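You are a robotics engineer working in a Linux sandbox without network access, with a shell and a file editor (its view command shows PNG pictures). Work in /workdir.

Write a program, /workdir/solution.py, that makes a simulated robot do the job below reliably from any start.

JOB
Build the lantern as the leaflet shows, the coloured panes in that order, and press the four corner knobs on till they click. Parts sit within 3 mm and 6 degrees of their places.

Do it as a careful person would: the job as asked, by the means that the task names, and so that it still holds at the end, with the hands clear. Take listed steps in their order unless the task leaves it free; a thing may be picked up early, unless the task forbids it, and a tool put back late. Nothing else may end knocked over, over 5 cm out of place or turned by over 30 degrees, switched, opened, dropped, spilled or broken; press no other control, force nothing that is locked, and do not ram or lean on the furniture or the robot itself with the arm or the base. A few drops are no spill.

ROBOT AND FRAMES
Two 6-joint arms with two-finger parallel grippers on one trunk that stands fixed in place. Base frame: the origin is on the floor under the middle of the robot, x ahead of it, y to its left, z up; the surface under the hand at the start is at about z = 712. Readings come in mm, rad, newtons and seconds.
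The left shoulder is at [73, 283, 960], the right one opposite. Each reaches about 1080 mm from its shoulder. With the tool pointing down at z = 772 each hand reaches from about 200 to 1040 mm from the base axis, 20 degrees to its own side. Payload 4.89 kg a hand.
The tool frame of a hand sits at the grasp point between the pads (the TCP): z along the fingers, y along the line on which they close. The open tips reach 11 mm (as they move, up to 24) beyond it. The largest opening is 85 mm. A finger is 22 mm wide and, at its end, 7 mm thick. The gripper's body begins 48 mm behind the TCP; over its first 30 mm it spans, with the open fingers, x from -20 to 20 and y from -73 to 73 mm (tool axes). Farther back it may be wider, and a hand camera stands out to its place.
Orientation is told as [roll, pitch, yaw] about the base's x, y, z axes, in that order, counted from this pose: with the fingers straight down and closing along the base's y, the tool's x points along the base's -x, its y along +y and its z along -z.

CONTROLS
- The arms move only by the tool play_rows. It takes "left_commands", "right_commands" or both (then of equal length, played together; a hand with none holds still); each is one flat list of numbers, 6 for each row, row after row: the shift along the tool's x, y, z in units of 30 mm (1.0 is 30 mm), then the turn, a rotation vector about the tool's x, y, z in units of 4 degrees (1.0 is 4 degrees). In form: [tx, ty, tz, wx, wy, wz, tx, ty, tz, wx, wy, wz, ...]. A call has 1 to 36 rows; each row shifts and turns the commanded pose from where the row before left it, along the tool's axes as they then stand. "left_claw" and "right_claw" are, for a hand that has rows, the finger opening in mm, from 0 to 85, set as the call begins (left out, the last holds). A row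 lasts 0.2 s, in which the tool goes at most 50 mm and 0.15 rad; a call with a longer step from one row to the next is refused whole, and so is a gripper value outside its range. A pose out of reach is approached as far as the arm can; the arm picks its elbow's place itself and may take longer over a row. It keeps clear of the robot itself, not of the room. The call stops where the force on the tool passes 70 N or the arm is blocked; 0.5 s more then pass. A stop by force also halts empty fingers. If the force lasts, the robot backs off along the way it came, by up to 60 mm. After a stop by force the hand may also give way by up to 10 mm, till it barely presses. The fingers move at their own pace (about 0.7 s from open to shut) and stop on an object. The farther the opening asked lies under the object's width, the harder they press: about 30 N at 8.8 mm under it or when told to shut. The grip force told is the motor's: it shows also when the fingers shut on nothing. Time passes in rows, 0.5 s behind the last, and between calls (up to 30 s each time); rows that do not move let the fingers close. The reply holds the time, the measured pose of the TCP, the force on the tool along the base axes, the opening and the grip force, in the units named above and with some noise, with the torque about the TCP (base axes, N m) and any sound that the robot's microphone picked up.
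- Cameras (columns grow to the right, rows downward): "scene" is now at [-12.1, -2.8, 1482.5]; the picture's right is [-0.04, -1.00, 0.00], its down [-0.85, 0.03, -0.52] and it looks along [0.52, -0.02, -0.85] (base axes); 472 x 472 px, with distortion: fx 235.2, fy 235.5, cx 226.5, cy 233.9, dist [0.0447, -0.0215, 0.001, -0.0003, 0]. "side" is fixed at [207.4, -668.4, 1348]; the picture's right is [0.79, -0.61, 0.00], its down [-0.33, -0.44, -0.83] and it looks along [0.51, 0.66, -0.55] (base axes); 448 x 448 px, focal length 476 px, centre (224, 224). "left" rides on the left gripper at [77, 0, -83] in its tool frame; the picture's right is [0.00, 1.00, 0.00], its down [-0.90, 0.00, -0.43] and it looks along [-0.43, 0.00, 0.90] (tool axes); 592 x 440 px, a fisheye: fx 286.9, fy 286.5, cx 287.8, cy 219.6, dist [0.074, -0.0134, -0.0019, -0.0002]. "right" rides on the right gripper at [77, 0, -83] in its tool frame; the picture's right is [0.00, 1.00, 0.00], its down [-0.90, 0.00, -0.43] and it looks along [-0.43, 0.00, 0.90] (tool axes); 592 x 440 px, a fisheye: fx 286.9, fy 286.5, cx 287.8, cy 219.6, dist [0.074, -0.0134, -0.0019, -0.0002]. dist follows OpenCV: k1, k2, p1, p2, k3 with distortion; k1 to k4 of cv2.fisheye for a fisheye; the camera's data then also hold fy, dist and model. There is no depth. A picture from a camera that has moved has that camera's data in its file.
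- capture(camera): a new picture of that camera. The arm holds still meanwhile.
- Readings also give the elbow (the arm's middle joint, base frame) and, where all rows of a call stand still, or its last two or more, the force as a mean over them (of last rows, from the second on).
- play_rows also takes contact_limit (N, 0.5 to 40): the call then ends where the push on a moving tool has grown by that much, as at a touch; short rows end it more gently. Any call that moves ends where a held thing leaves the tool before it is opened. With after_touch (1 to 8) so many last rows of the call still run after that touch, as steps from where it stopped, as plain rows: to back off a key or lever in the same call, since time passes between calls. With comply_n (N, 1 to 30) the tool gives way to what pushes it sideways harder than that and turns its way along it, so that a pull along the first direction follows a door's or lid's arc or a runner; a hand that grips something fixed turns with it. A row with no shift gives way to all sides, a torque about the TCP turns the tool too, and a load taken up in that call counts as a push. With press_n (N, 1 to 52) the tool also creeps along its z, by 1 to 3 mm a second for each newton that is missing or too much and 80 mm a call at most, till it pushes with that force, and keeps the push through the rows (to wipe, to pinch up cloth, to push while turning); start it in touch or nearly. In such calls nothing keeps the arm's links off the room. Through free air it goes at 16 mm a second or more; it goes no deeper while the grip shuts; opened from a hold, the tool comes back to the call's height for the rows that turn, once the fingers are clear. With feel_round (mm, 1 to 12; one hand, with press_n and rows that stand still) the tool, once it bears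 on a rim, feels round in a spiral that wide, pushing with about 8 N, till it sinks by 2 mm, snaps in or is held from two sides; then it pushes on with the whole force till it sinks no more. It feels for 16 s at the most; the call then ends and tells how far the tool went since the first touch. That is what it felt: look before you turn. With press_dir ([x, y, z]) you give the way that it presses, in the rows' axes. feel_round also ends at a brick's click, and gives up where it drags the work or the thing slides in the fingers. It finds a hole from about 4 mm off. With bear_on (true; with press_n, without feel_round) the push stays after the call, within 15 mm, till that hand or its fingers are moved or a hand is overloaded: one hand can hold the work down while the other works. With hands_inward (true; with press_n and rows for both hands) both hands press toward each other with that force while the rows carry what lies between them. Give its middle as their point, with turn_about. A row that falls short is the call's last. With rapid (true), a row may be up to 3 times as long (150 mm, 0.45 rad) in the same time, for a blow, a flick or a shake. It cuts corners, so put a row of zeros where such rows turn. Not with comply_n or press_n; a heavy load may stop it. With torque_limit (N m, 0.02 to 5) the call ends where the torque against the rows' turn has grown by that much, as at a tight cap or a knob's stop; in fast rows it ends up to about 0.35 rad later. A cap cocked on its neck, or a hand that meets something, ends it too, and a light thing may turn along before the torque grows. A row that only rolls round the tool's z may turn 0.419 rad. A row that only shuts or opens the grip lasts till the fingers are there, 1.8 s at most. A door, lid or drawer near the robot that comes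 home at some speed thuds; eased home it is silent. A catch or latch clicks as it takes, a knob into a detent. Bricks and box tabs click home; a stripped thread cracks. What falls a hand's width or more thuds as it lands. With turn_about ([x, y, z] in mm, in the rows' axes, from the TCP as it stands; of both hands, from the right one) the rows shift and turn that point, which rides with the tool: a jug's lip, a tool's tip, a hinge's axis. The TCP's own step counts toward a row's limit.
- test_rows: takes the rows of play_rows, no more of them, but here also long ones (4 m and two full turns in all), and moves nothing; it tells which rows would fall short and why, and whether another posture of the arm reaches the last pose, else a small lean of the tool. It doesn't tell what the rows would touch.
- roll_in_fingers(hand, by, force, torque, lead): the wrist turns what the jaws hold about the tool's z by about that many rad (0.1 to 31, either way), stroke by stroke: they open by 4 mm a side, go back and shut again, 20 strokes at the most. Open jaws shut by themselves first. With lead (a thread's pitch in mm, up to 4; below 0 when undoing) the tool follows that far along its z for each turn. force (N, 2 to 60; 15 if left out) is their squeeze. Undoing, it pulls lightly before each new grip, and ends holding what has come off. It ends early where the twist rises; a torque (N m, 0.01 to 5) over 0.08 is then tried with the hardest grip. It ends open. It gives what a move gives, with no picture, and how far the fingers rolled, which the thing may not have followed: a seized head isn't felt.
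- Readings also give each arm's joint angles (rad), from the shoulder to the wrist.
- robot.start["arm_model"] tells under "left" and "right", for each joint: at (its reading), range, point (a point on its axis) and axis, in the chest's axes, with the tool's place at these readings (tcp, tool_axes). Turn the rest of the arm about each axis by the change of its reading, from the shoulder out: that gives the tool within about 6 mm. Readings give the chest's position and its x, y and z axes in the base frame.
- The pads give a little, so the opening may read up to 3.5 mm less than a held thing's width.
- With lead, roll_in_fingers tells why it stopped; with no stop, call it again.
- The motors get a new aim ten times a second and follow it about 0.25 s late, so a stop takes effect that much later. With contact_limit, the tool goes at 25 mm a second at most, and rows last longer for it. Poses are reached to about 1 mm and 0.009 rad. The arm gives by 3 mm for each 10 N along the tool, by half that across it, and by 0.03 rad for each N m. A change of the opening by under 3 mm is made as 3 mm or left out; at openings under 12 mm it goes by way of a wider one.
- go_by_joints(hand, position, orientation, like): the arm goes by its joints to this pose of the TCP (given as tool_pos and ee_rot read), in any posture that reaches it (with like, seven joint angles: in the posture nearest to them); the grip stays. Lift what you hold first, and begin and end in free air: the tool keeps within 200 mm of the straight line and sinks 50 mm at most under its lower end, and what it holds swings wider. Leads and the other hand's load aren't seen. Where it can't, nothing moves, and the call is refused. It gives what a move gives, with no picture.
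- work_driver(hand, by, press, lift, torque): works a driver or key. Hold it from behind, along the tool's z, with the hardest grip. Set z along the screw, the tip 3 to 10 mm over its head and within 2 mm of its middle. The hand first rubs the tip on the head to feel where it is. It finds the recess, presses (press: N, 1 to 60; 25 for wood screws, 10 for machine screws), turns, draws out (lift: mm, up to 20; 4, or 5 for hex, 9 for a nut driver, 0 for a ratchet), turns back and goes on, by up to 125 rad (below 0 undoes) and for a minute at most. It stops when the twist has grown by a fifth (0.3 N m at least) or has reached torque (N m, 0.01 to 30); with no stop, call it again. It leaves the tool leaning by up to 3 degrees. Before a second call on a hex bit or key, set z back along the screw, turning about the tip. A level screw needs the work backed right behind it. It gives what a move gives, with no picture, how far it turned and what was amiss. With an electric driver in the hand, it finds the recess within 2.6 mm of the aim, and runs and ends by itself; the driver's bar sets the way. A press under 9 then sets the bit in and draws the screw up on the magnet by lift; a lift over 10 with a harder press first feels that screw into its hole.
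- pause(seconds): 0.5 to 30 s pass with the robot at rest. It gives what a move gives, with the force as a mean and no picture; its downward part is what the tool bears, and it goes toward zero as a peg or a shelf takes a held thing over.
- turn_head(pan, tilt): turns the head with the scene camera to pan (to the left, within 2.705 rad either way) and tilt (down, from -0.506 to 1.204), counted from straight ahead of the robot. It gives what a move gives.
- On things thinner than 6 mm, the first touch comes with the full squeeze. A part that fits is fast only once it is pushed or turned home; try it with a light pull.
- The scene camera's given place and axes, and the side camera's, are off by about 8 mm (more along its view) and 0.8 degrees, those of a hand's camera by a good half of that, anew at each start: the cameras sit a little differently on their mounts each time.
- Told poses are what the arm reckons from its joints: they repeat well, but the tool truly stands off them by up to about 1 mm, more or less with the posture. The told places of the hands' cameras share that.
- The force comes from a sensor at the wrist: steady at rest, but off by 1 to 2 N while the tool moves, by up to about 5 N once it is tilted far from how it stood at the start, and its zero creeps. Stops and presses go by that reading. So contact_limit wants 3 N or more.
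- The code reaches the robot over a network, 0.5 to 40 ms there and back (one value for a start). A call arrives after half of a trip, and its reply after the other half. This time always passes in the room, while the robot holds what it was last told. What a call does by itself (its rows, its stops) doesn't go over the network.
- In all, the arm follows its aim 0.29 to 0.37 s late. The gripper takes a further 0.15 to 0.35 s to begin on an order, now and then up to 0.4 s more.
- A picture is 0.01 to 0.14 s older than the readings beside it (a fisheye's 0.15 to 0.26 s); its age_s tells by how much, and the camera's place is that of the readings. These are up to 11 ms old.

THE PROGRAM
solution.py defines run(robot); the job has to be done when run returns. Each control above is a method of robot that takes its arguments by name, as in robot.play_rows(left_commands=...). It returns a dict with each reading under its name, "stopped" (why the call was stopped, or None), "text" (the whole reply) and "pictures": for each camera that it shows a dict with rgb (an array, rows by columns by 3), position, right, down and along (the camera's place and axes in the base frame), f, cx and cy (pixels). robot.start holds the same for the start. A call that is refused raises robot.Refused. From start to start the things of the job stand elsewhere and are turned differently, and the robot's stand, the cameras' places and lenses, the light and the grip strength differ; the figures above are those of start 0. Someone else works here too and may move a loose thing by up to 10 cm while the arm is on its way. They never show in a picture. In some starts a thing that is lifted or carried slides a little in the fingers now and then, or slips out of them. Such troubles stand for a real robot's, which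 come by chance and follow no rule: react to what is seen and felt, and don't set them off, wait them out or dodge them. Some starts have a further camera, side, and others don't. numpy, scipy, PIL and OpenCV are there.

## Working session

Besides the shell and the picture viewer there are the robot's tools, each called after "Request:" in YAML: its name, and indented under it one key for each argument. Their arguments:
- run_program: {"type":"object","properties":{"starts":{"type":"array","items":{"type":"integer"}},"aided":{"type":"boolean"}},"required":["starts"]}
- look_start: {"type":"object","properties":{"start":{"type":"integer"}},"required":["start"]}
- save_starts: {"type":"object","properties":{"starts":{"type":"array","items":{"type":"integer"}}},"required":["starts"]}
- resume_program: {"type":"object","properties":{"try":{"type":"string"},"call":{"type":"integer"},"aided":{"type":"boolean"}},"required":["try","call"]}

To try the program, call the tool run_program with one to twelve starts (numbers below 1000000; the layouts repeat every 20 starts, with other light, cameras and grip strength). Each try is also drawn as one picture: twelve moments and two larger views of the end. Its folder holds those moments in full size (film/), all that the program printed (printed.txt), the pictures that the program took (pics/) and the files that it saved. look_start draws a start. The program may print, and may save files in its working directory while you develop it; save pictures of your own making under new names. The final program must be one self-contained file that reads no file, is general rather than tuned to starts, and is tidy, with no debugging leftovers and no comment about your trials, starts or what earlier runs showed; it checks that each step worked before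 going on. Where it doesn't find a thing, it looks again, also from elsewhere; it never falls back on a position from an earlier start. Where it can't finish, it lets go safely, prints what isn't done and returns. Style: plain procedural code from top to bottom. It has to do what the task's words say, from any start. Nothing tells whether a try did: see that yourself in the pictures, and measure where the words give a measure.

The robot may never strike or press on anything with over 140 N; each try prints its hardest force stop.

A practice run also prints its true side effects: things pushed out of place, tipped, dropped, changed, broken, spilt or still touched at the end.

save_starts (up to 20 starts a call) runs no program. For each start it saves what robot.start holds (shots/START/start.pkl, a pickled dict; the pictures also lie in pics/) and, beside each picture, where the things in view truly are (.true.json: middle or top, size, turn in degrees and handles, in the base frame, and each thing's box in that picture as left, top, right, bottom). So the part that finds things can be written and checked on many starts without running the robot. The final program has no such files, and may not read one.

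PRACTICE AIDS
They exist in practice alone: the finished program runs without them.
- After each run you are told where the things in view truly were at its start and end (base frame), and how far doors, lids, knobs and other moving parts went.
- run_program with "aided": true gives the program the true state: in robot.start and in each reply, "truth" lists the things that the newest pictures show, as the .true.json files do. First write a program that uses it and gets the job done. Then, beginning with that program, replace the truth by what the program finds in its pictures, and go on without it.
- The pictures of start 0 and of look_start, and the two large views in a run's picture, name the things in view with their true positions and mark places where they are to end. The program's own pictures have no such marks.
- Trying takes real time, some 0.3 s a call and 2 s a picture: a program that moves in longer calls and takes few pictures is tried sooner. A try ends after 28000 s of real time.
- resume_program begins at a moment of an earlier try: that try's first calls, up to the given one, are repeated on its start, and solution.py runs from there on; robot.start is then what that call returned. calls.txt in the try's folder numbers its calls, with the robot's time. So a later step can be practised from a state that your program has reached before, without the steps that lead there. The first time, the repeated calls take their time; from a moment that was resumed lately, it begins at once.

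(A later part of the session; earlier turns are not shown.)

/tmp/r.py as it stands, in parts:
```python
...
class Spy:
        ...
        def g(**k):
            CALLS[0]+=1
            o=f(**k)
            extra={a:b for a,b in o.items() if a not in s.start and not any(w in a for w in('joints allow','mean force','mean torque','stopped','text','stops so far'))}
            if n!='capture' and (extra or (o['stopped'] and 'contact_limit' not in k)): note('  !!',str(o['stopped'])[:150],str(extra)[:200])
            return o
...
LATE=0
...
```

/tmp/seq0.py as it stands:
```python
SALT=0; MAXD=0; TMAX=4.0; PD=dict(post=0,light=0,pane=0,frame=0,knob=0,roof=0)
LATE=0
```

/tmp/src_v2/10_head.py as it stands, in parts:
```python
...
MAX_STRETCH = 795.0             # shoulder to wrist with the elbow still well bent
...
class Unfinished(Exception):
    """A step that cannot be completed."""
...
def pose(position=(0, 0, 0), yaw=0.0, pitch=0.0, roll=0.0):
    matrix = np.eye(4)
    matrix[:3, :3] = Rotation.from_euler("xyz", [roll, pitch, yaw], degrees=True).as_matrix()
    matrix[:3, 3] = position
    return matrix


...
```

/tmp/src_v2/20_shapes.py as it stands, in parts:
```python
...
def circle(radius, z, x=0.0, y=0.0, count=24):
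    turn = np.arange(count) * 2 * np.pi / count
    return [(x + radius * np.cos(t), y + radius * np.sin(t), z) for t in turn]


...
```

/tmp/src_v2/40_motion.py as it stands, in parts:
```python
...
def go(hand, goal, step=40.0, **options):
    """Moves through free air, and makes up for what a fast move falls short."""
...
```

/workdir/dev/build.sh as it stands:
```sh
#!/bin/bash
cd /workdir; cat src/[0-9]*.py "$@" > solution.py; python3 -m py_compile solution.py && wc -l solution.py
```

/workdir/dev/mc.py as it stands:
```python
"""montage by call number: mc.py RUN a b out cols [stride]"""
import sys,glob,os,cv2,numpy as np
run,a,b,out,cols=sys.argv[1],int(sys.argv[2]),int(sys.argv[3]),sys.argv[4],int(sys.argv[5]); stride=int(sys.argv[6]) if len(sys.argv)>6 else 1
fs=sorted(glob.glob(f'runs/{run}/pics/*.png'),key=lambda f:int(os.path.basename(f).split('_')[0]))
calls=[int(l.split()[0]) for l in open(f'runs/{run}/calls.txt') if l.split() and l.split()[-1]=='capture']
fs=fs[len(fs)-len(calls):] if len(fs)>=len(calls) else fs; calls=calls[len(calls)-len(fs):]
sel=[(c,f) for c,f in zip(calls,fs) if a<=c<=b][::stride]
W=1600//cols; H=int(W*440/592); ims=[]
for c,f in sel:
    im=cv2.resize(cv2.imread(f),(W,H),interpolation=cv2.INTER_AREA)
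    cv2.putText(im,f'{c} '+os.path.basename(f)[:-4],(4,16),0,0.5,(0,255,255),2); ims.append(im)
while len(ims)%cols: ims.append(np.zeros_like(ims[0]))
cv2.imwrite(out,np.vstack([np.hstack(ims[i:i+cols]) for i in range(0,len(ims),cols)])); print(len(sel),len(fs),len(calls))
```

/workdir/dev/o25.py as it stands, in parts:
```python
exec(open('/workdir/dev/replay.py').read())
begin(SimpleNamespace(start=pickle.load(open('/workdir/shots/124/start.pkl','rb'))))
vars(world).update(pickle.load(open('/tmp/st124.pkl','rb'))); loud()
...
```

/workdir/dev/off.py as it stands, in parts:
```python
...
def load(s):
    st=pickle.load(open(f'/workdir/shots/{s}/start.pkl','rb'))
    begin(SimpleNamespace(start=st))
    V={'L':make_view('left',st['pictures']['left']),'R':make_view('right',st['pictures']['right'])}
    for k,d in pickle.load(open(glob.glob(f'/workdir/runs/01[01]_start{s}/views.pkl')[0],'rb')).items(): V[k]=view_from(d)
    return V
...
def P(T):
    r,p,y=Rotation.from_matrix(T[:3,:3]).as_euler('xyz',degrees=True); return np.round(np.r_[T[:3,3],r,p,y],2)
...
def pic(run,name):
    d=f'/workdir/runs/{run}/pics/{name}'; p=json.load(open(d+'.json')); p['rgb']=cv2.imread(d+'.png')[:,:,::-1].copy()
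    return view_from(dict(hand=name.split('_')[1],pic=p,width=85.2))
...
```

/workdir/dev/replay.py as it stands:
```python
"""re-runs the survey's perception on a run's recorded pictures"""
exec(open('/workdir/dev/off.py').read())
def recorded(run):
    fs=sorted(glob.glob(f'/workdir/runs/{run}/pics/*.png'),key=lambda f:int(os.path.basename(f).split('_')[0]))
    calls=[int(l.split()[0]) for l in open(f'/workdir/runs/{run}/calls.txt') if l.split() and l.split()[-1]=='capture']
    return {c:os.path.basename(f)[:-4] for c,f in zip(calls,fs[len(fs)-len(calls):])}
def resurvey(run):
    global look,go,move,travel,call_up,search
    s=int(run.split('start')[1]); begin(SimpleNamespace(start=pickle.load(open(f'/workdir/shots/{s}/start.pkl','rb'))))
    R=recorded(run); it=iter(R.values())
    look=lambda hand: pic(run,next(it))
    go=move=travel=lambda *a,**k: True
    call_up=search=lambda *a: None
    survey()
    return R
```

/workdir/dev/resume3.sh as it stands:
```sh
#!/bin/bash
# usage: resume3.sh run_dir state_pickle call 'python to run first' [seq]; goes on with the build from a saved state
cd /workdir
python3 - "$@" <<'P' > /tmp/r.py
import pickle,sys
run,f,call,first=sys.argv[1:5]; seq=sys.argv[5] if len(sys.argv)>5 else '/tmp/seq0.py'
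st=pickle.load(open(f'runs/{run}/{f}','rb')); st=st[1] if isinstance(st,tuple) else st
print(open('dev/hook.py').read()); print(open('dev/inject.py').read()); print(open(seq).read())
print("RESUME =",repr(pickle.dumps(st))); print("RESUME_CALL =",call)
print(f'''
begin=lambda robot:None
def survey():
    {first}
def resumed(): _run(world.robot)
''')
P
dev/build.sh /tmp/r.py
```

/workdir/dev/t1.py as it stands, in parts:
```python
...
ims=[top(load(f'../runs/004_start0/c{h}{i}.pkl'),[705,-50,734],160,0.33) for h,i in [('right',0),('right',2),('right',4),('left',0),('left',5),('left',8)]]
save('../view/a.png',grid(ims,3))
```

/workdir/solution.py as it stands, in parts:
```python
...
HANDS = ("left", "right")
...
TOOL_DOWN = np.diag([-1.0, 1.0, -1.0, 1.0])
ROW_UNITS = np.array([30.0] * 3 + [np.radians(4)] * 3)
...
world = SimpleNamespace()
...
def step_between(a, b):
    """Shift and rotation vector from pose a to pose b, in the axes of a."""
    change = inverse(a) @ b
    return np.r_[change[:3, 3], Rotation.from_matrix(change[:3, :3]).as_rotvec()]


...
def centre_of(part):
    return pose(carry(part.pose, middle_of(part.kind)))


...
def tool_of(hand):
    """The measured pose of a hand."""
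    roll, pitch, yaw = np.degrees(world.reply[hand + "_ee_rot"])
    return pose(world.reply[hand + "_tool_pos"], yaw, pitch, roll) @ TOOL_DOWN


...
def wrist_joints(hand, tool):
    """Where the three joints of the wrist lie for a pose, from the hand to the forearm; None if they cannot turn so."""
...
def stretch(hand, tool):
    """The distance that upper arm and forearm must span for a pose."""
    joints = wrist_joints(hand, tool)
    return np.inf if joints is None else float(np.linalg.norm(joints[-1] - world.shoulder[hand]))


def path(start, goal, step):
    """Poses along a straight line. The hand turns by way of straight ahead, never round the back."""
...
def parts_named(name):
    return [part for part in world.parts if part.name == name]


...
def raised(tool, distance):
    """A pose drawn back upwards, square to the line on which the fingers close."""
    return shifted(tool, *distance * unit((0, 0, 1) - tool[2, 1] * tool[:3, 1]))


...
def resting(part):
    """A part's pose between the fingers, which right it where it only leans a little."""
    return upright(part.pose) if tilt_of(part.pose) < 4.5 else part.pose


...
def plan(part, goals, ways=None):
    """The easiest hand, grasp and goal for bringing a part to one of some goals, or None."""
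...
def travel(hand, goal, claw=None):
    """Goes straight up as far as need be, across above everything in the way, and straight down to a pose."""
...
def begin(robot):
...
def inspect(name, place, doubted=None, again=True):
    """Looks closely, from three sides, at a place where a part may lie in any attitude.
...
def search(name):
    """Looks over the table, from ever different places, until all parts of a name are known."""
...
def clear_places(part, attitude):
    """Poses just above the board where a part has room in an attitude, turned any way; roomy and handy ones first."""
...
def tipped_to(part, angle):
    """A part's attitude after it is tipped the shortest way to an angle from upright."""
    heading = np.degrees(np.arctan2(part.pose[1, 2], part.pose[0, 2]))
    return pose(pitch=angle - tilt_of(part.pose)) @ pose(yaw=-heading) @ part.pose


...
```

```bash
cd /workdir && python3 - <<'P'
import pickle
exec(open('dev/off.py').read())
st=pickle.load(open('/tmp/st124.pkl','rb')); st.pop('reply',None)
pickle.dump(st,open('runs/049_start124/state_233.pkl','wb'))
P
cat > /tmp/seq124.py <<'P'
SALT=0; MAXD=0; TMAX=4.0; PD=dict(post=0,light=0,pane=0,frame=0,knob=0,roof=0); LATE=0
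def rows_to(a,b,step=40):
    ps=path(a,b,step); return [step_between(x,y)/ROW_UNITS for x,y in zip(ps,ps[1:])]
def probe():
    for h in HANDS: world.aim[h]=tool_of(h)
    post=parts_named('post')[-1]
    goals=clear_places(post,tipped_to(post,0)); g=plan(post,goals)
    T=raised(resting(post)@g.tool,65)
    print(g.hand,P(T@TOOL_DOWN),'stretch',stretch(g.hand,T),wrist_joints(g.hand,T))
    r=world.robot.test_rows(left_commands=np.ravel(rows_to(world.aim['left'],T)).tolist())
    print({k:v for k,v in r.items() if k not in world.robot.start or k=='text'})
    r=world.robot.test_rows(left_commands=(step_between(world.aim['left'],T)/ROW_UNITS).tolist())
    print({k:v for k,v in r.items() if k not in world.robot.start or k=='text'})
    print('travel',travel(g.hand,T,30)); print(world.reply['text'])
    print(P(tool_of('left')@TOOL_DOWN),stretch('left',tool_of('left')))
    n=len(world.parts); inspect('post',centre_of(post),post); print(n,len(world.parts)); print(world.reply['text'])
    raise SystemExit
P
dev/resume3.sh 049_start124 state_233.pkl 233 'probe()' /tmp/seq124.py && sed -i 's/    raise SystemExit/    raise Unfinished("probe")/' solution.py
```

```text
2273 solution.py
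```

Request:
resume_program:
  try: "049_start124"
  call: 233
  aided: true

```text
start 124: the program ran to its end; ended at 486 s after 11 calls; force stops 0; side effects: none; picture: runs/051_start124/film.png
truly, at the start (base frame, mm): grooved lantern post middle [675.0, 280.0, 778.0], turned -90.0 degrees; grooved lantern post middle [675.0, 210.0, 778.0], turned -90.0 degrees; grooved lantern post middle [600.0, 280.0, 778.0], turned 0.0 degrees; grooved lantern post middle [600.0, 210.0, 778.0], turned 0.0 degrees; red resin pane middle [679.0, -355.0, 763.0], turned -90.0 degrees; yellow resin pane middle [609.0, -220.0, 763.0], turned -90.0 degrees; green resin pane middle [679.0, -220.0, 763.0], turned -90.0 degrees; blue resin pane middle [609.0, -355.0, 763.0], turned -90.0 degrees; battery tea light middle [437.0, 12.0, 736.0], turned 96.0 degrees; lantern top frame middle [490.0, -220.0, 730.0], turned -90.0 degrees; copper lantern roof middle [443.0, -100.0, 744.0], turned 93.0 degrees; corner knob middle [413.0, 327.0, 722.0], turned 60.0 degrees; corner knob middle [597.0, 325.0, 728.0], turned 45.0 degrees; corner knob middle [718.0, 219.0, 722.0], turned 96.0 degrees; corner knob middle [549.0, 203.0, 728.0], turned 112.0 degrees; lantern base middle [605.0, -50.0, 726.0], turned -90.0 degrees
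truly, at the end (base frame, mm): grooved lantern post middle [652.0, -96.0, 782.0], turned -90.0 degrees; grooved lantern post middle [675.0, 210.0, 778.0], turned -90.0 degrees; grooved lantern post middle [652.0, -2.0, 782.0], turned 0.0 degrees; grooved lantern post middle [399.0, 264.0, 724.0], turned 41.0 degrees; red resin pane middle [679.0, -355.0, 763.0], turned -90.0 degrees; yellow resin pane middle [609.0, -220.0, 763.0], turned -90.0 degrees; green resin pane middle [679.0, -220.0, 763.0], turned -90.0 degrees; blue resin pane middle [609.0, -355.0, 763.0], turned -90.0 degrees; battery tea light middle [437.0, 12.0, 736.0], turned 96.0 degrees; lantern top frame middle [490.0, -220.0, 730.0], turned -90.0 degrees; copper lantern roof middle [443.0, -100.0, 744.0], turned 93.0 degrees; corner knob middle [413.0, 327.0, 722.0], turned 60.0 degrees; corner knob middle [597.0, 325.0, 728.0], turned 45.0 degrees; corner knob middle [718.0, 219.0, 722.0], turned 96.0 degrees; corner knob middle [549.0, 203.0, 728.0], turned 112.0 degrees
087 rad; another posture of the arm reaches the last pose)", 'left hand would fall short': "row 6, 7, 8, 9 (row 6: the arm would meet the robot's body; short by 8.0 mm and 0.087 rad; another posture of the arm reaches the last pose)"}
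{'text': "left hand would fall short: row 1 (row 1: the arm would meet the robot's body; short by 35.0 mm and 0.401 rad; another posture of the arm reaches the last pose)", 'left hand would fall short': "row 1 (row 1: the arm would meet the robot's body; short by 35.0 mm and 0.401 rad; another posture of the arm reaches the last pose)"}
travel False
t: 474.6
left_tool_pos: [378.3, 295.0, 841.2]
left_ee_rot: [0.056, -0.478, -1.129]
left_ft_force: [0.9, 1.1, 0.6]
left_ft_torque: [-0.14, 0.16, -0.08]
left_width: 30.0
left_finger_force: 0.1
left_joint angles: [-0.424, -0.225, 0.0, 2.777, 2.625, 1.094, -1.522]
left_elbow: [-23.0, 374.9, 1374.0]
left hand out of reach, approached as far as the arm can: row 1 (row 1: the arm would meet the robot's body; short by 6.0 mm and 0.07 rad)
right_tool_pos: [450.2, -499.7, 999.8]
right_ee_rot: [-0.002, -0.002, 0.003]
right_ft_force: [-0.1, 0.2, -0.5]
right_ft_torque: [-0.03, 0.0, -0.02]
right_width: 38.0
right_finger_force: 0.0
right_joint angles: [-0.545, -0.223, 0.0, 2.14, 1.92, 1.573, -0.548]
right_elbow: [-17.1, -364.9, 1374.1]
left joints allow a turn about the tool's z of: [1.396, -4.538]
chest position: [0.1, 0.1, 960.0]
chest axes: [[1.0, 0.0, 0.0], [0.0, 1.0, 0.0], [0.0, 0.0, 1.0]]
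head pan, tilt: [-0.077, 0.967]
[378.3 295.  841.2   3.2 -27.4 -64.7] 151.80050640288232
27 26
t: 481.8
left_tool_pos: [394.3, 304.3, 870.9]
left_ee_rot: [0.002, -0.138, -1.557]
left_ft_force: [0.4, -0.1, -0.3]
left_ft_torque: [0.0, 0.08, -0.01]
left_width: 85.2
left_finger_force: 0.1
left_joint angles: [-0.159, -0.168, 0.0, 2.487, 2.3, 1.435, -1.716]
left_elbow: [-9.0, 402.0, 1379.1]
right_tool_pos: [450.2, -499.7, 999.8]
right_ee_rot: [-0.002, -0.002, 0.003]
right_ft_force: [0.1, -0.2, -0.6]
right_ft_torque: [0.03, 0.04, -0.02]
right_width: 38.0
right_finger_force: 0.1
right_joint angles: [-0.545, -0.223, 0.0, 2.14, 1.92, 1.573, -0.548]
right_elbow: [-17.1, -364.9, 1374.1]
left joints allow a turn about the tool's z of: [1.222, -4.712]
chest position: [0.1, 0.1, 960.0]
chest axes: [[1.0, 0.0, 0.0], [0.0, 1.0, 0.0], [0.0, 0.0, 1.0]]
head pan, tilt: [-0.077, 0.967]
Stopped: probe
Not built in: 1 x frame, 1 x blue pane, 1 x green pane, 1 x yellow pane, 1 x red pane, 2 x post, 1 x roof, 1 x light, 4 x knob
```

```bash
cd /workdir && cat > /tmp/seq124.py <<'P'
SALT=0; MAXD=0; TMAX=4.0; PD=dict(post=0,light=0,pane=0,frame=0,knob=0,roof=0); LATE=0
def probe():
    for h in HANDS: world.aim[h]=tool_of(h)
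    go('left',pose((560,200,950))@TOOL_DOWN,rest=2)
    rng=np.random.default_rng(1); out=[]; start=tool_of('left')
    while len(out)<1400:
        p=(rng.uniform(300,620),rng.uniform(-250,620),rng.choice([745,745,810,810,880,960]))
        T=pose(p,rng.uniform(-150,150),rng.uniform(-66,66),rng.uniform(-25,25)*(rng.random()<.4))@TOOL_DOWN
        s=stretch('left',T)
        if s>MAX_STRETCH or np.degrees(np.arccos(-T[2,2]))>66: continue
        if s>330 and rng.random()>.25: continue
        ps=path(start,T,120)
        rows=np.ravel([step_between(x,y)/ROW_UNITS for x,y in zip(ps,ps[1:])]).tolist()
        try: r=world.robot.r.test_rows(left_commands=rows)
        except world.robot.Refused as e: continue
        out.append((T,len(ps)-1,r['text']))
    pickle.dump((start,out),open('reach.pkl','wb'))
    raise Unfinished("probe")
P
dev/resume3.sh 049_start124 state_233.pkl 233 'probe()' /tmp/seq124.py
```

```text
2274 solution.py
```

Request:
resume_program:
  try: "049_start124"
  call: 233
  aided: true

```text
start 124: the program ran to its end; ended at 488 s after 1402 calls; force stops 0; side effects: none; picture: runs/052_start124/film.png
truly, at the start (base frame, mm): grooved lantern post middle [675.0, 280.0, 778.0], turned -90.0 degrees; grooved lantern post middle [675.0, 210.0, 778.0], turned -90.0 degrees; grooved lantern post middle [600.0, 280.0, 778.0], turned 0.0 degrees; grooved lantern post middle [600.0, 210.0, 778.0], turned 0.0 degrees; red resin pane middle [679.0, -355.0, 763.0], turned -90.0 degrees; yellow resin pane middle [609.0, -220.0, 763.0], turned -90.0 degrees; green resin pane middle [679.0, -220.0, 763.0], turned -90.0 degrees; blue resin pane middle [609.0, -355.0, 763.0], turned -90.0 degrees; battery tea light middle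 [437.0, 12.0, 736.0], turned 96.0 degrees; lantern top frame middle [490.0, -220.0, 730.0], turned -90.0 degrees; copper lantern roof middle [443.0, -100.0, 744.0], turned 93.0 degrees; corner knob middle [413.0, 327.0, 722.0], turned 60.0 degrees; corner knob middle [597.0, 325.0, 728.0], turned 45.0 degrees; corner knob middle [718.0, 219.0, 722.0], turned 96.0 degrees; corner knob middle [549.0, 203.0, 728.0], turned 112.0 degrees; lantern base middle [605.0, -50.0, 726.0], turned -90.0 degrees
truly, at the end (base frame, mm): grooved lantern post middle [652.0, -96.0, 782.0], turned -90.0 degrees; grooved lantern post middle [675.0, 210.0, 778.0], turned -90.0 degrees; grooved lantern post middle [652.0, -2.0, 782.0], turned 0.0 degrees; grooved lantern post middle [399.0, 264.0, 724.0], turned 41.0 degrees; red resin pane middle [679.0, -355.0, 763.0], turned -90.0 degrees; yellow resin pane middle [609.0, -220.0, 763.0], turned -90.0 degrees; green resin pane middle [679.0, -220.0, 763.0], turned -90.0 degrees; blue resin pane middle [609.0, -355.0, 763.0], turned -90.0 degrees; battery tea light middle [437.0, 12.0, 736.0], turned 96.0 degrees; lantern top frame middle [490.0, -220.0, 730.0], turned -90.0 degrees; copper lantern roof middle [443.0, -100.0, 744.0], turned 93.0 degrees; corner knob middle [413.0, 327.0, 722.0], turned 60.0 degrees; corner knob middle [597.0, 325.0, 728.0], turned 45.0 degrees; corner knob middle [718.0, 219.0, 722.0], turned 96.0 degrees; corner knob middle [549.0, 203.0, 728.0], turned 112.0 degrees
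Stopped: probe
Not built in: 1 x frame, 1 x blue pane, 1 x green pane, 1 x yellow pane, 1 x red pane, 2 x post, 1 x roof, 1 x light, 4 x knob
```

```bash
cd /workdir && cp dev/final_v3.py solution.py && cat > dev/o26.py <<'P'
exec(open('/workdir/dev/replay.py').read())
import re
begin(SimpleNamespace(start=pickle.load(open('/workdir/shots/124/start.pkl','rb'))))
start,out=pickle.load(open('runs/052_start124/reach.pkl','rb'))
rows=[]
for T,n,txt in out:
    m=re.search(r'fall short: row ([\d, ]+)\(row \d+: ([^;]+);',txt)
    why=m.group(2) if m else ('ok' if 'short' not in txt or 'no ' in txt.lower() else txt[:80])
    last=bool(m) and str(n) in m.group(1).replace(',',' ').split()
    j=wrist_joints('left',T); d=j[-1]-world.shoulder['left']; w=j[0]-world.shoulder['left']
    rows.append((why,last,stretch('left',T),np.hypot(*d[:2]),d[2],np.hypot(*w[:2]),np.hypot(*j[0][:2]),*P(T@TOOL_DOWN)))
print(Counter((r[0],r[1]) for r in rows)); print(out[0][2][:200])
import matplotlib; matplotlib.use('Agg'); import matplotlib.pyplot as plt
fig,ax=plt.subplots(1,3,figsize=(18,6))
for why,last in sorted({r[:2] for r in rows},key=lambda k:k[0]!='ok'):
    a=np.array([r[2:] for r in rows if r[:2]==(why,last)])
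    ax[0].scatter(a[:,1],a[:,2],s=10,label=f'{why[:30]} {last}'); ax[1].scatter(a[:,0],a[:,3],s=10); ax[2].scatter(a[:,0],a[:,4],s=10)
ax[0].legend(); ax[0].set_xlabel('level stretch'); ax[0].set_ylabel('height'); ax[1].set_xlabel('stretch'); ax[1].set_ylabel('wrist from pan axis'); ax[2].set_ylabel('wrist from trunk')
plt.tight_layout(); plt.savefig('view/a.png',dpi=80)
pickle.dump(rows,open('/tmp/rows.pkl','wb'))
P
python3 dev/o26.py
```

```text
Counter({('ok', False): 1219, ("the arm would meet the robot's body", True): 176, ('the arm would meet the other arm', True): 4, ('joint 4 at its end (1 is at the shoulder)', True): 1})
every row is in reachTraceback (most recent call last):
  File "/workdir/dev/o26.py", line 13, in <module>
    import matplotlib; matplotlib.use('Agg'); import matplotlib.pyplot as plt
    ^^^^^^^^^^^^^^^^^
ModuleNotFoundError: No module named 'matplotlib'
```

```bash
cd /workdir && python3 - <<'P'
s=open('dev/o26.py').read(); i=s.index('import matplotlib')
s=s[:i]+'''
A=np.array([r[2:] for r in rows]); bad=np.array([r[0]!='ok' for r in rows])
def table(col,edges,name):
    print(name,' '.join(f"{a}:{int(bad[(A[:,col]>=a)&(A[:,col]<b)].sum())}/{int(((A[:,col]>=a)&(A[:,col]<b)).sum())}" for a,b in zip(edges,edges[1:])))
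table(0,list(range(0,500,20))+[900],'stretch')
table(1,list(range(0,400,20))+[900],'level')
table(3,list(range(0,400,20))+[900],'wrist-pan')
table(4,list(range(100,500,20))+[900],'wrist-trunk')
im=np.full((600,1500,3),255,np.uint8)
for r,b in zip(A,bad):
    c=(0,0,255) if b else (0,160,0)
    cv2.circle(im,(int(r[1]),int(400-r[2])),2,c,-1); cv2.circle(im,(750+int(r[3]),int(400-r[2])),2,c,-1)
cv2.imwrite('view/a.png',im)
for r in sorted([r for r in rows if r[0]!='ok' and r[2]>230],key=lambda r:r[2]): print(r[0][:32],np.round(r[2:]).astype(int))
'''
open('dev/o26.py','w').write(s)
P
python3 dev/o26.py
```

```text
Counter({('ok', False): 1219, ("the arm would meet the robot's body", True): 176, ('the arm would meet the other arm', True): 4, ('joint 4 at its end (1 is at the shoulder)', True): 1})
every row is in reach
stretch 0:2/2 20:8/8 40:7/7 60:12/12 80:17/17 100:32/32 120:29/29 140:27/43 160:15/52 180:4/68 200:10/75 220:3/85 240:3/75 260:4/100 280:2/107 300:2/109 320:0/85 340:0/24 360:0/22 380:0/38 400:0/40 420:0/31 440:0/38 460:0/31 480:4/270
level 0:15/15 20:13/13 40:11/12 60:20/22 80:33/34 100:32/38 120:22/35 140:15/52 160:7/59 180:3/83 200:1/80 220:1/91 240:1/73 260:3/100 280:0/94 300:0/80 320:0/53 340:0/21 360:0/33 380:4/412
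wrist-pan 0:0/0 20:0/0 40:1/1 60:0/0 80:4/4 100:4/4 120:3/3 140:10/10 160:18/18 180:18/19 200:21/23 220:33/34 240:33/43 260:23/52 280:3/65 300:2/81 320:1/83 340:1/100 360:2/87 380:4/773
wrist-trunk 100:0/0 120:0/1 140:0/0 160:0/3 180:1/7 200:1/5 220:2/10 240:0/2 260:4/18 280:3/20 300:6/29 320:2/30 340:8/37 360:5/35 380:9/53 400:13/69 420:15/58 440:9/60 460:18/64 480:85/887
the arm would meet the robot's b [ 242  177 -165  268  329  422  131  745    0  -57  -27]
the arm would meet the robot's b [250  96 230 228 587 330 382 960   0  41 115]
the arm would meet the robot's b [ 251  162 -192  258  385  403   97  745    0  -65  -53]
joint 4 at its end (1 is at the  [ 260  166 -200  250  425  503  287  745    0  -64   -7]
the arm would meet the robot's b [ 262  184 -187  273  352  463  308  745   21  -60   -4]
the arm would meet the robot's b [ 264  182 -191  268  232  367  122  745  -10  -62   -2]
the arm would meet the robot's b [ 265  228 -136  304  297  458  150  810    0  -65   -7]
the arm would meet the robot's b [ 289  265 -115  364  282  341  -38  745    0  -46  -61]
the arm would meet the robot's b [ 290  268 -111  365  200  322  -23  745    0  -44  -36]
the arm would meet the robot's b [ 306  245 -184  323  286  415   34  745    0  -61  -34]
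the arm would meet the robot's b [ 309  279 -132  352  237  320  -86  810    0  -64  -61]
the arm would meet the other arm [ 544  544  -10  656  311  344 -118  745    0   39 -141]
the arm would meet the other arm [ 573  572  -31  681  303  322 -144  745    0   50 -145]
the arm would meet the other arm [ 608  607  -35  712  347  359 -152  745    0   54 -140]
the arm would meet the other arm [ 609  608   24  718  353  370 -175  810    0   52 -146]
```

View /workdir/view/a.png

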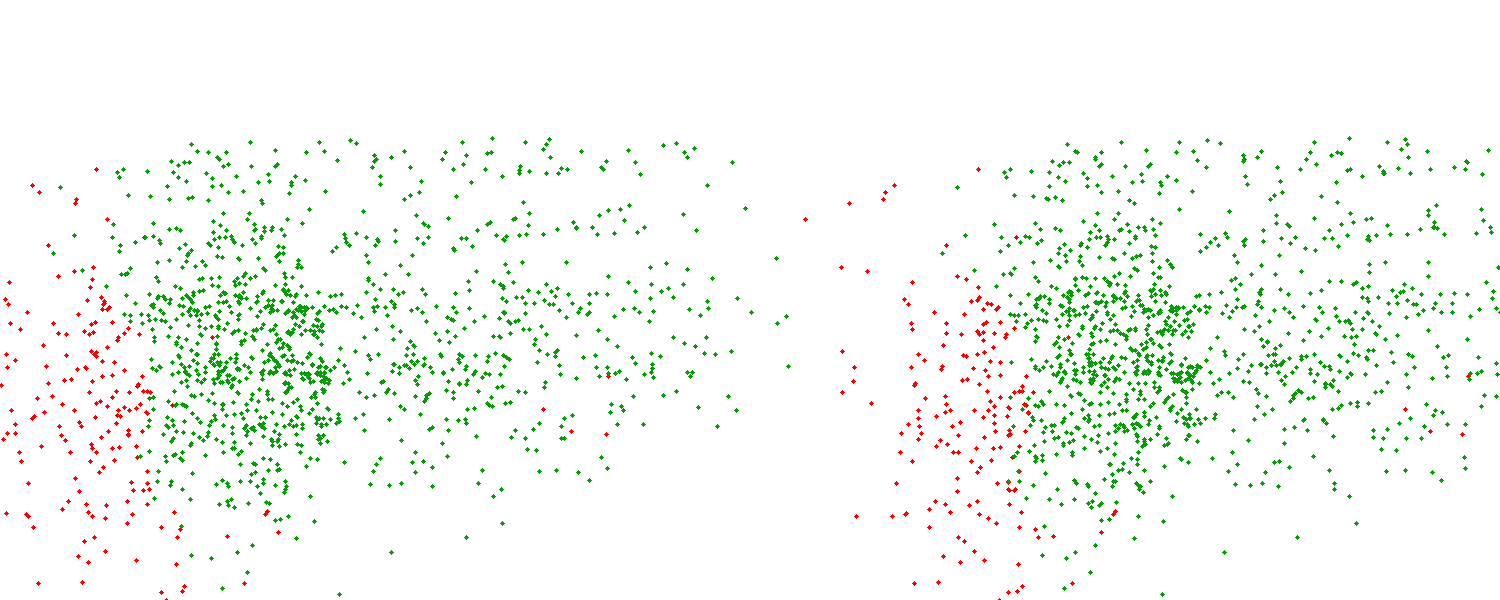

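```bash
cd /workdir && cat > dev/o27.py <<'P'
exec(open('/workdir/dev/replay.py').read())
begin(SimpleNamespace(start=pickle.load(open('/workdir/shots/124/start.pkl','rb'))))
start,out=pickle.load(open('runs/052_start124/reach.pkl','rb'))
F=[]
for T,n,txt in out:
    j=wrist_joints('left',T)
    F.append((np.hypot(*(j[0]-world.shoulder['left'])[:2]),np.hypot(j[:,0],j[:,1]).min(),j[:,0].min(),j[:,2].min(),'short' in txt,'other arm' in txt,np.hypot(*(j[0]-world.shoulder['right'])[:2]),*j[-1]))
F=np.array(F,float); bad=F[:,4]>0
print(F[bad&(F[:,0]>280)].round().astype(int))
for a in (275,285,300):
  for b in (0,250,280,300,320):
    rej=(F[:,0]<a)|(F[:,1]<b); print(a,b,'missed',int((bad&~rej).sum()),'good rejected',int((~bad&rej).sum()))
  for b in (170,200,220):
    rej=(F[:,0]<a)|(F[:,2]<b); print(a,'x',b,'missed',int((bad&~rej).sum()),'good rejected',int((~bad&rej).sum()))
P
python3 dev/o27.py
```

```text
[[ 288  542  177  823    1    0  981  177  554  823]
 [ 323  267  199  776    1    0  601  269  293  776]
 [ 656  221  181  932    1    1  263  302  -67  950]
 [ 365  189  137  849    1    0  512  237  220  849]
 [ 352  224  179  828    1    0  546  268  234  828]
 [ 364  252  198  845    1    0  569  276  266  845]
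 [ 285  495  212  830    1    0  910  212  518  830]
 [ 718  260  175  960    1    1  206  298 -140  984]
 [ 283  489  176  968    1    0  939  176  516  968]
 [ 681  212  136  899    1    1  201  261 -115  929]
 [ 304  280  200  824    1    0  622  262  315  824]
 [ 319  632   34  959    1    0 1147   34  631 1023]
 [ 712  258  173  888    1    1  207  296 -139  925]]
275 0 missed 18 good rejected 34
275 250 missed 14 good rejected 84
275 280 missed 9 good rejected 123
275 300 missed 8 good rejected 164
275 320 missed 8 good rejected 195
275 x 170 missed 13 good rejected 107
275 x 200 missed 3 good rejected 171
275 x 220 missed 0 good rejected 248
285 0 missed 12 good rejected 53
285 250 missed 8 good rejected 103
285 280 missed 4 good rejected 141
285 300 missed 3 good rejected 182
285 320 missed 3 good rejected 213
285 x 170 missed 9 good rejected 121
285 x 200 missed 2 good rejected 185
285 x 220 missed 0 good rejected 251
300 0 missed 10 good rejected 105
300 250 missed 6 good rejected 154
300 280 missed 2 good rejected 190
300 300 missed 1 good rejected 227
300 320 missed 1 good rejected 256
300 x 170 missed 7 good rejected 156
300 x 200 missed 1 good rejected 210
300 x 220 missed 0 good rejected 260
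```

```bash
cd /workdir && cat > dev/o28.py <<'P'
exec(open('/workdir/dev/replay.py').read())
begin(SimpleNamespace(start=pickle.load(open('/workdir/shots/124/start.pkl','rb'))))
vars(world).update(pickle.load(open('/tmp/st124.pkl','rb')))
run='049_start124'; R=recorded(run)
for c in (203,212):
    v=pic(run,R[c]); j=wrist_joints('left',v.tool)
    print(c,P(v.tool@TOOL_DOWN),'wrist from shoulder',np.hypot(*(j[0]-world.shoulder['left'])[:2]).round(),'min x',j[:,0].min().round())
P
python3 dev/o28.py; python3 - <<'P'
import glob
for s in (120,123,126,127,129):
    L=[l.split() for l in open(f'/workdir/runs/049_start{s}/calls.txt')]
    caps=[int(l[0]) for l in L if l[-1]=='capture']
    print(s,' '.join(f'{b-a-1}'+(f'@{b}' if i%8==0 else '') for i,(a,b) in enumerate(zip(caps,caps[1:])) if b>36))
P
```

```text
203 [602.4   94.84 757.26   1.26  46.29 -90.59] wrist from shoulder 732.0 min x 521.0
212 [440.   227.29 869.57  -0.02 -41.49 -29.92] wrist from shoulder 266.0 min x 208.0
120 1@38 2 8 1 7 3 2 7 1@77 7 3 2 7 1 6 3 2@116 6 4 1 1 1 2 8 6@153 1 1 1 1 1 2 2 7@177 8 1 1 1 1 1 1 2@201 8 1 7 1 2 1 2 8@239 1 7 2 2 2 7 1 8@277 3 2 6 1 8 3 2 6@316 1 7 1 2 6 3 1 1@346 1 1 1 1 2 12 1 20@393 1 53 6 1 1 2 2 12@479 1 1 2 2 12 1 12 1@519 1 1 2 6 1 7 4 2@551 6 1 7 2 2 7 1 7@592 10 2 7 1 7 11 2 7@647 1 6 10 2 6 1 7 9@697 1 2 6 1 6 2 2
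123 2@39 2 7 1 7 2 2 8 1@77 7 3 2 8 1 20 1 21@148 3 2 7 1 16 1 2 2@190 8 1 7 2 2 2 7 1@228 8 3 2 7 1 7 3 2@269 6 1 8 1 2 6 1 8@310 2 2 7 1 8 3 2 6@349 1 7 9 2 7 1 7 9@400 2 7 1 7 10 2 7 1@445 7 9 2 6 1 7 2 2@489
126 1@38 2 8 1 14 2 2 8 1@84 12 3 2 7 1 7 2 2@128 8 1 6 2 2 2 6 4@167 1 1 3 2 5 5 1 1@194 3 2 8 1 7 2 2 2@229 6 1 8 3 2 7 1 8@273 5 2 6 1 8 3 2 8@316 1 8 5 2 7 1 7 4@359 2 6 1 7 11 2 8 1@405 7 9 2 6 1 6 9 2@455 7 1 7 9 2 7 1 7@504 3 3
127 1@38 2 7 1 6 2 2 8 1@75 9 3 2 8 1 7 2 2@117 8 1 7 2 2 2 8 1@156 7 2 2 2 7 1 8 3@196 2 7 1 8 3 2 7 1@235 8 1 2 6 3 1 1 2@267 2 7 1 7 3 2 6 1@304 7 3 2 6 1 6 10 2@349 7 1 9 13 2 7 1 6@403 10 2 7 1 23 1 6 9@470 2 7 1 6 3 2
129 1 1@39 2 1 1 1 2 7 4 1@66 1 1 2 8 10 1 1 1@99 1 1 1 2 8 1 7 3@131 2 7 1 7 3 2 8 1@170 8 3 2 8 1 11 2 2@215 2 8 1 7 2 3 2 7@255 1 8 3 2 7 1 8 3@296 2 6 1 8 1 2 7 1@332 8 3 2 7 1 7 4 2@374 7 1 6 12 2 7 1 7@425 11 2 7 1 6 8 2 6@476 1 7 10 2 7 1 7 4@523 4
```

```bash
cd /workdir && python3 dev/mc.py 049_start120 114 222 view/m120a.png 7 1; python3 dev/mc.py 049_start120 322 540 view/m120b.png 6 1
```

```text
29 153 153
36 153 153
```

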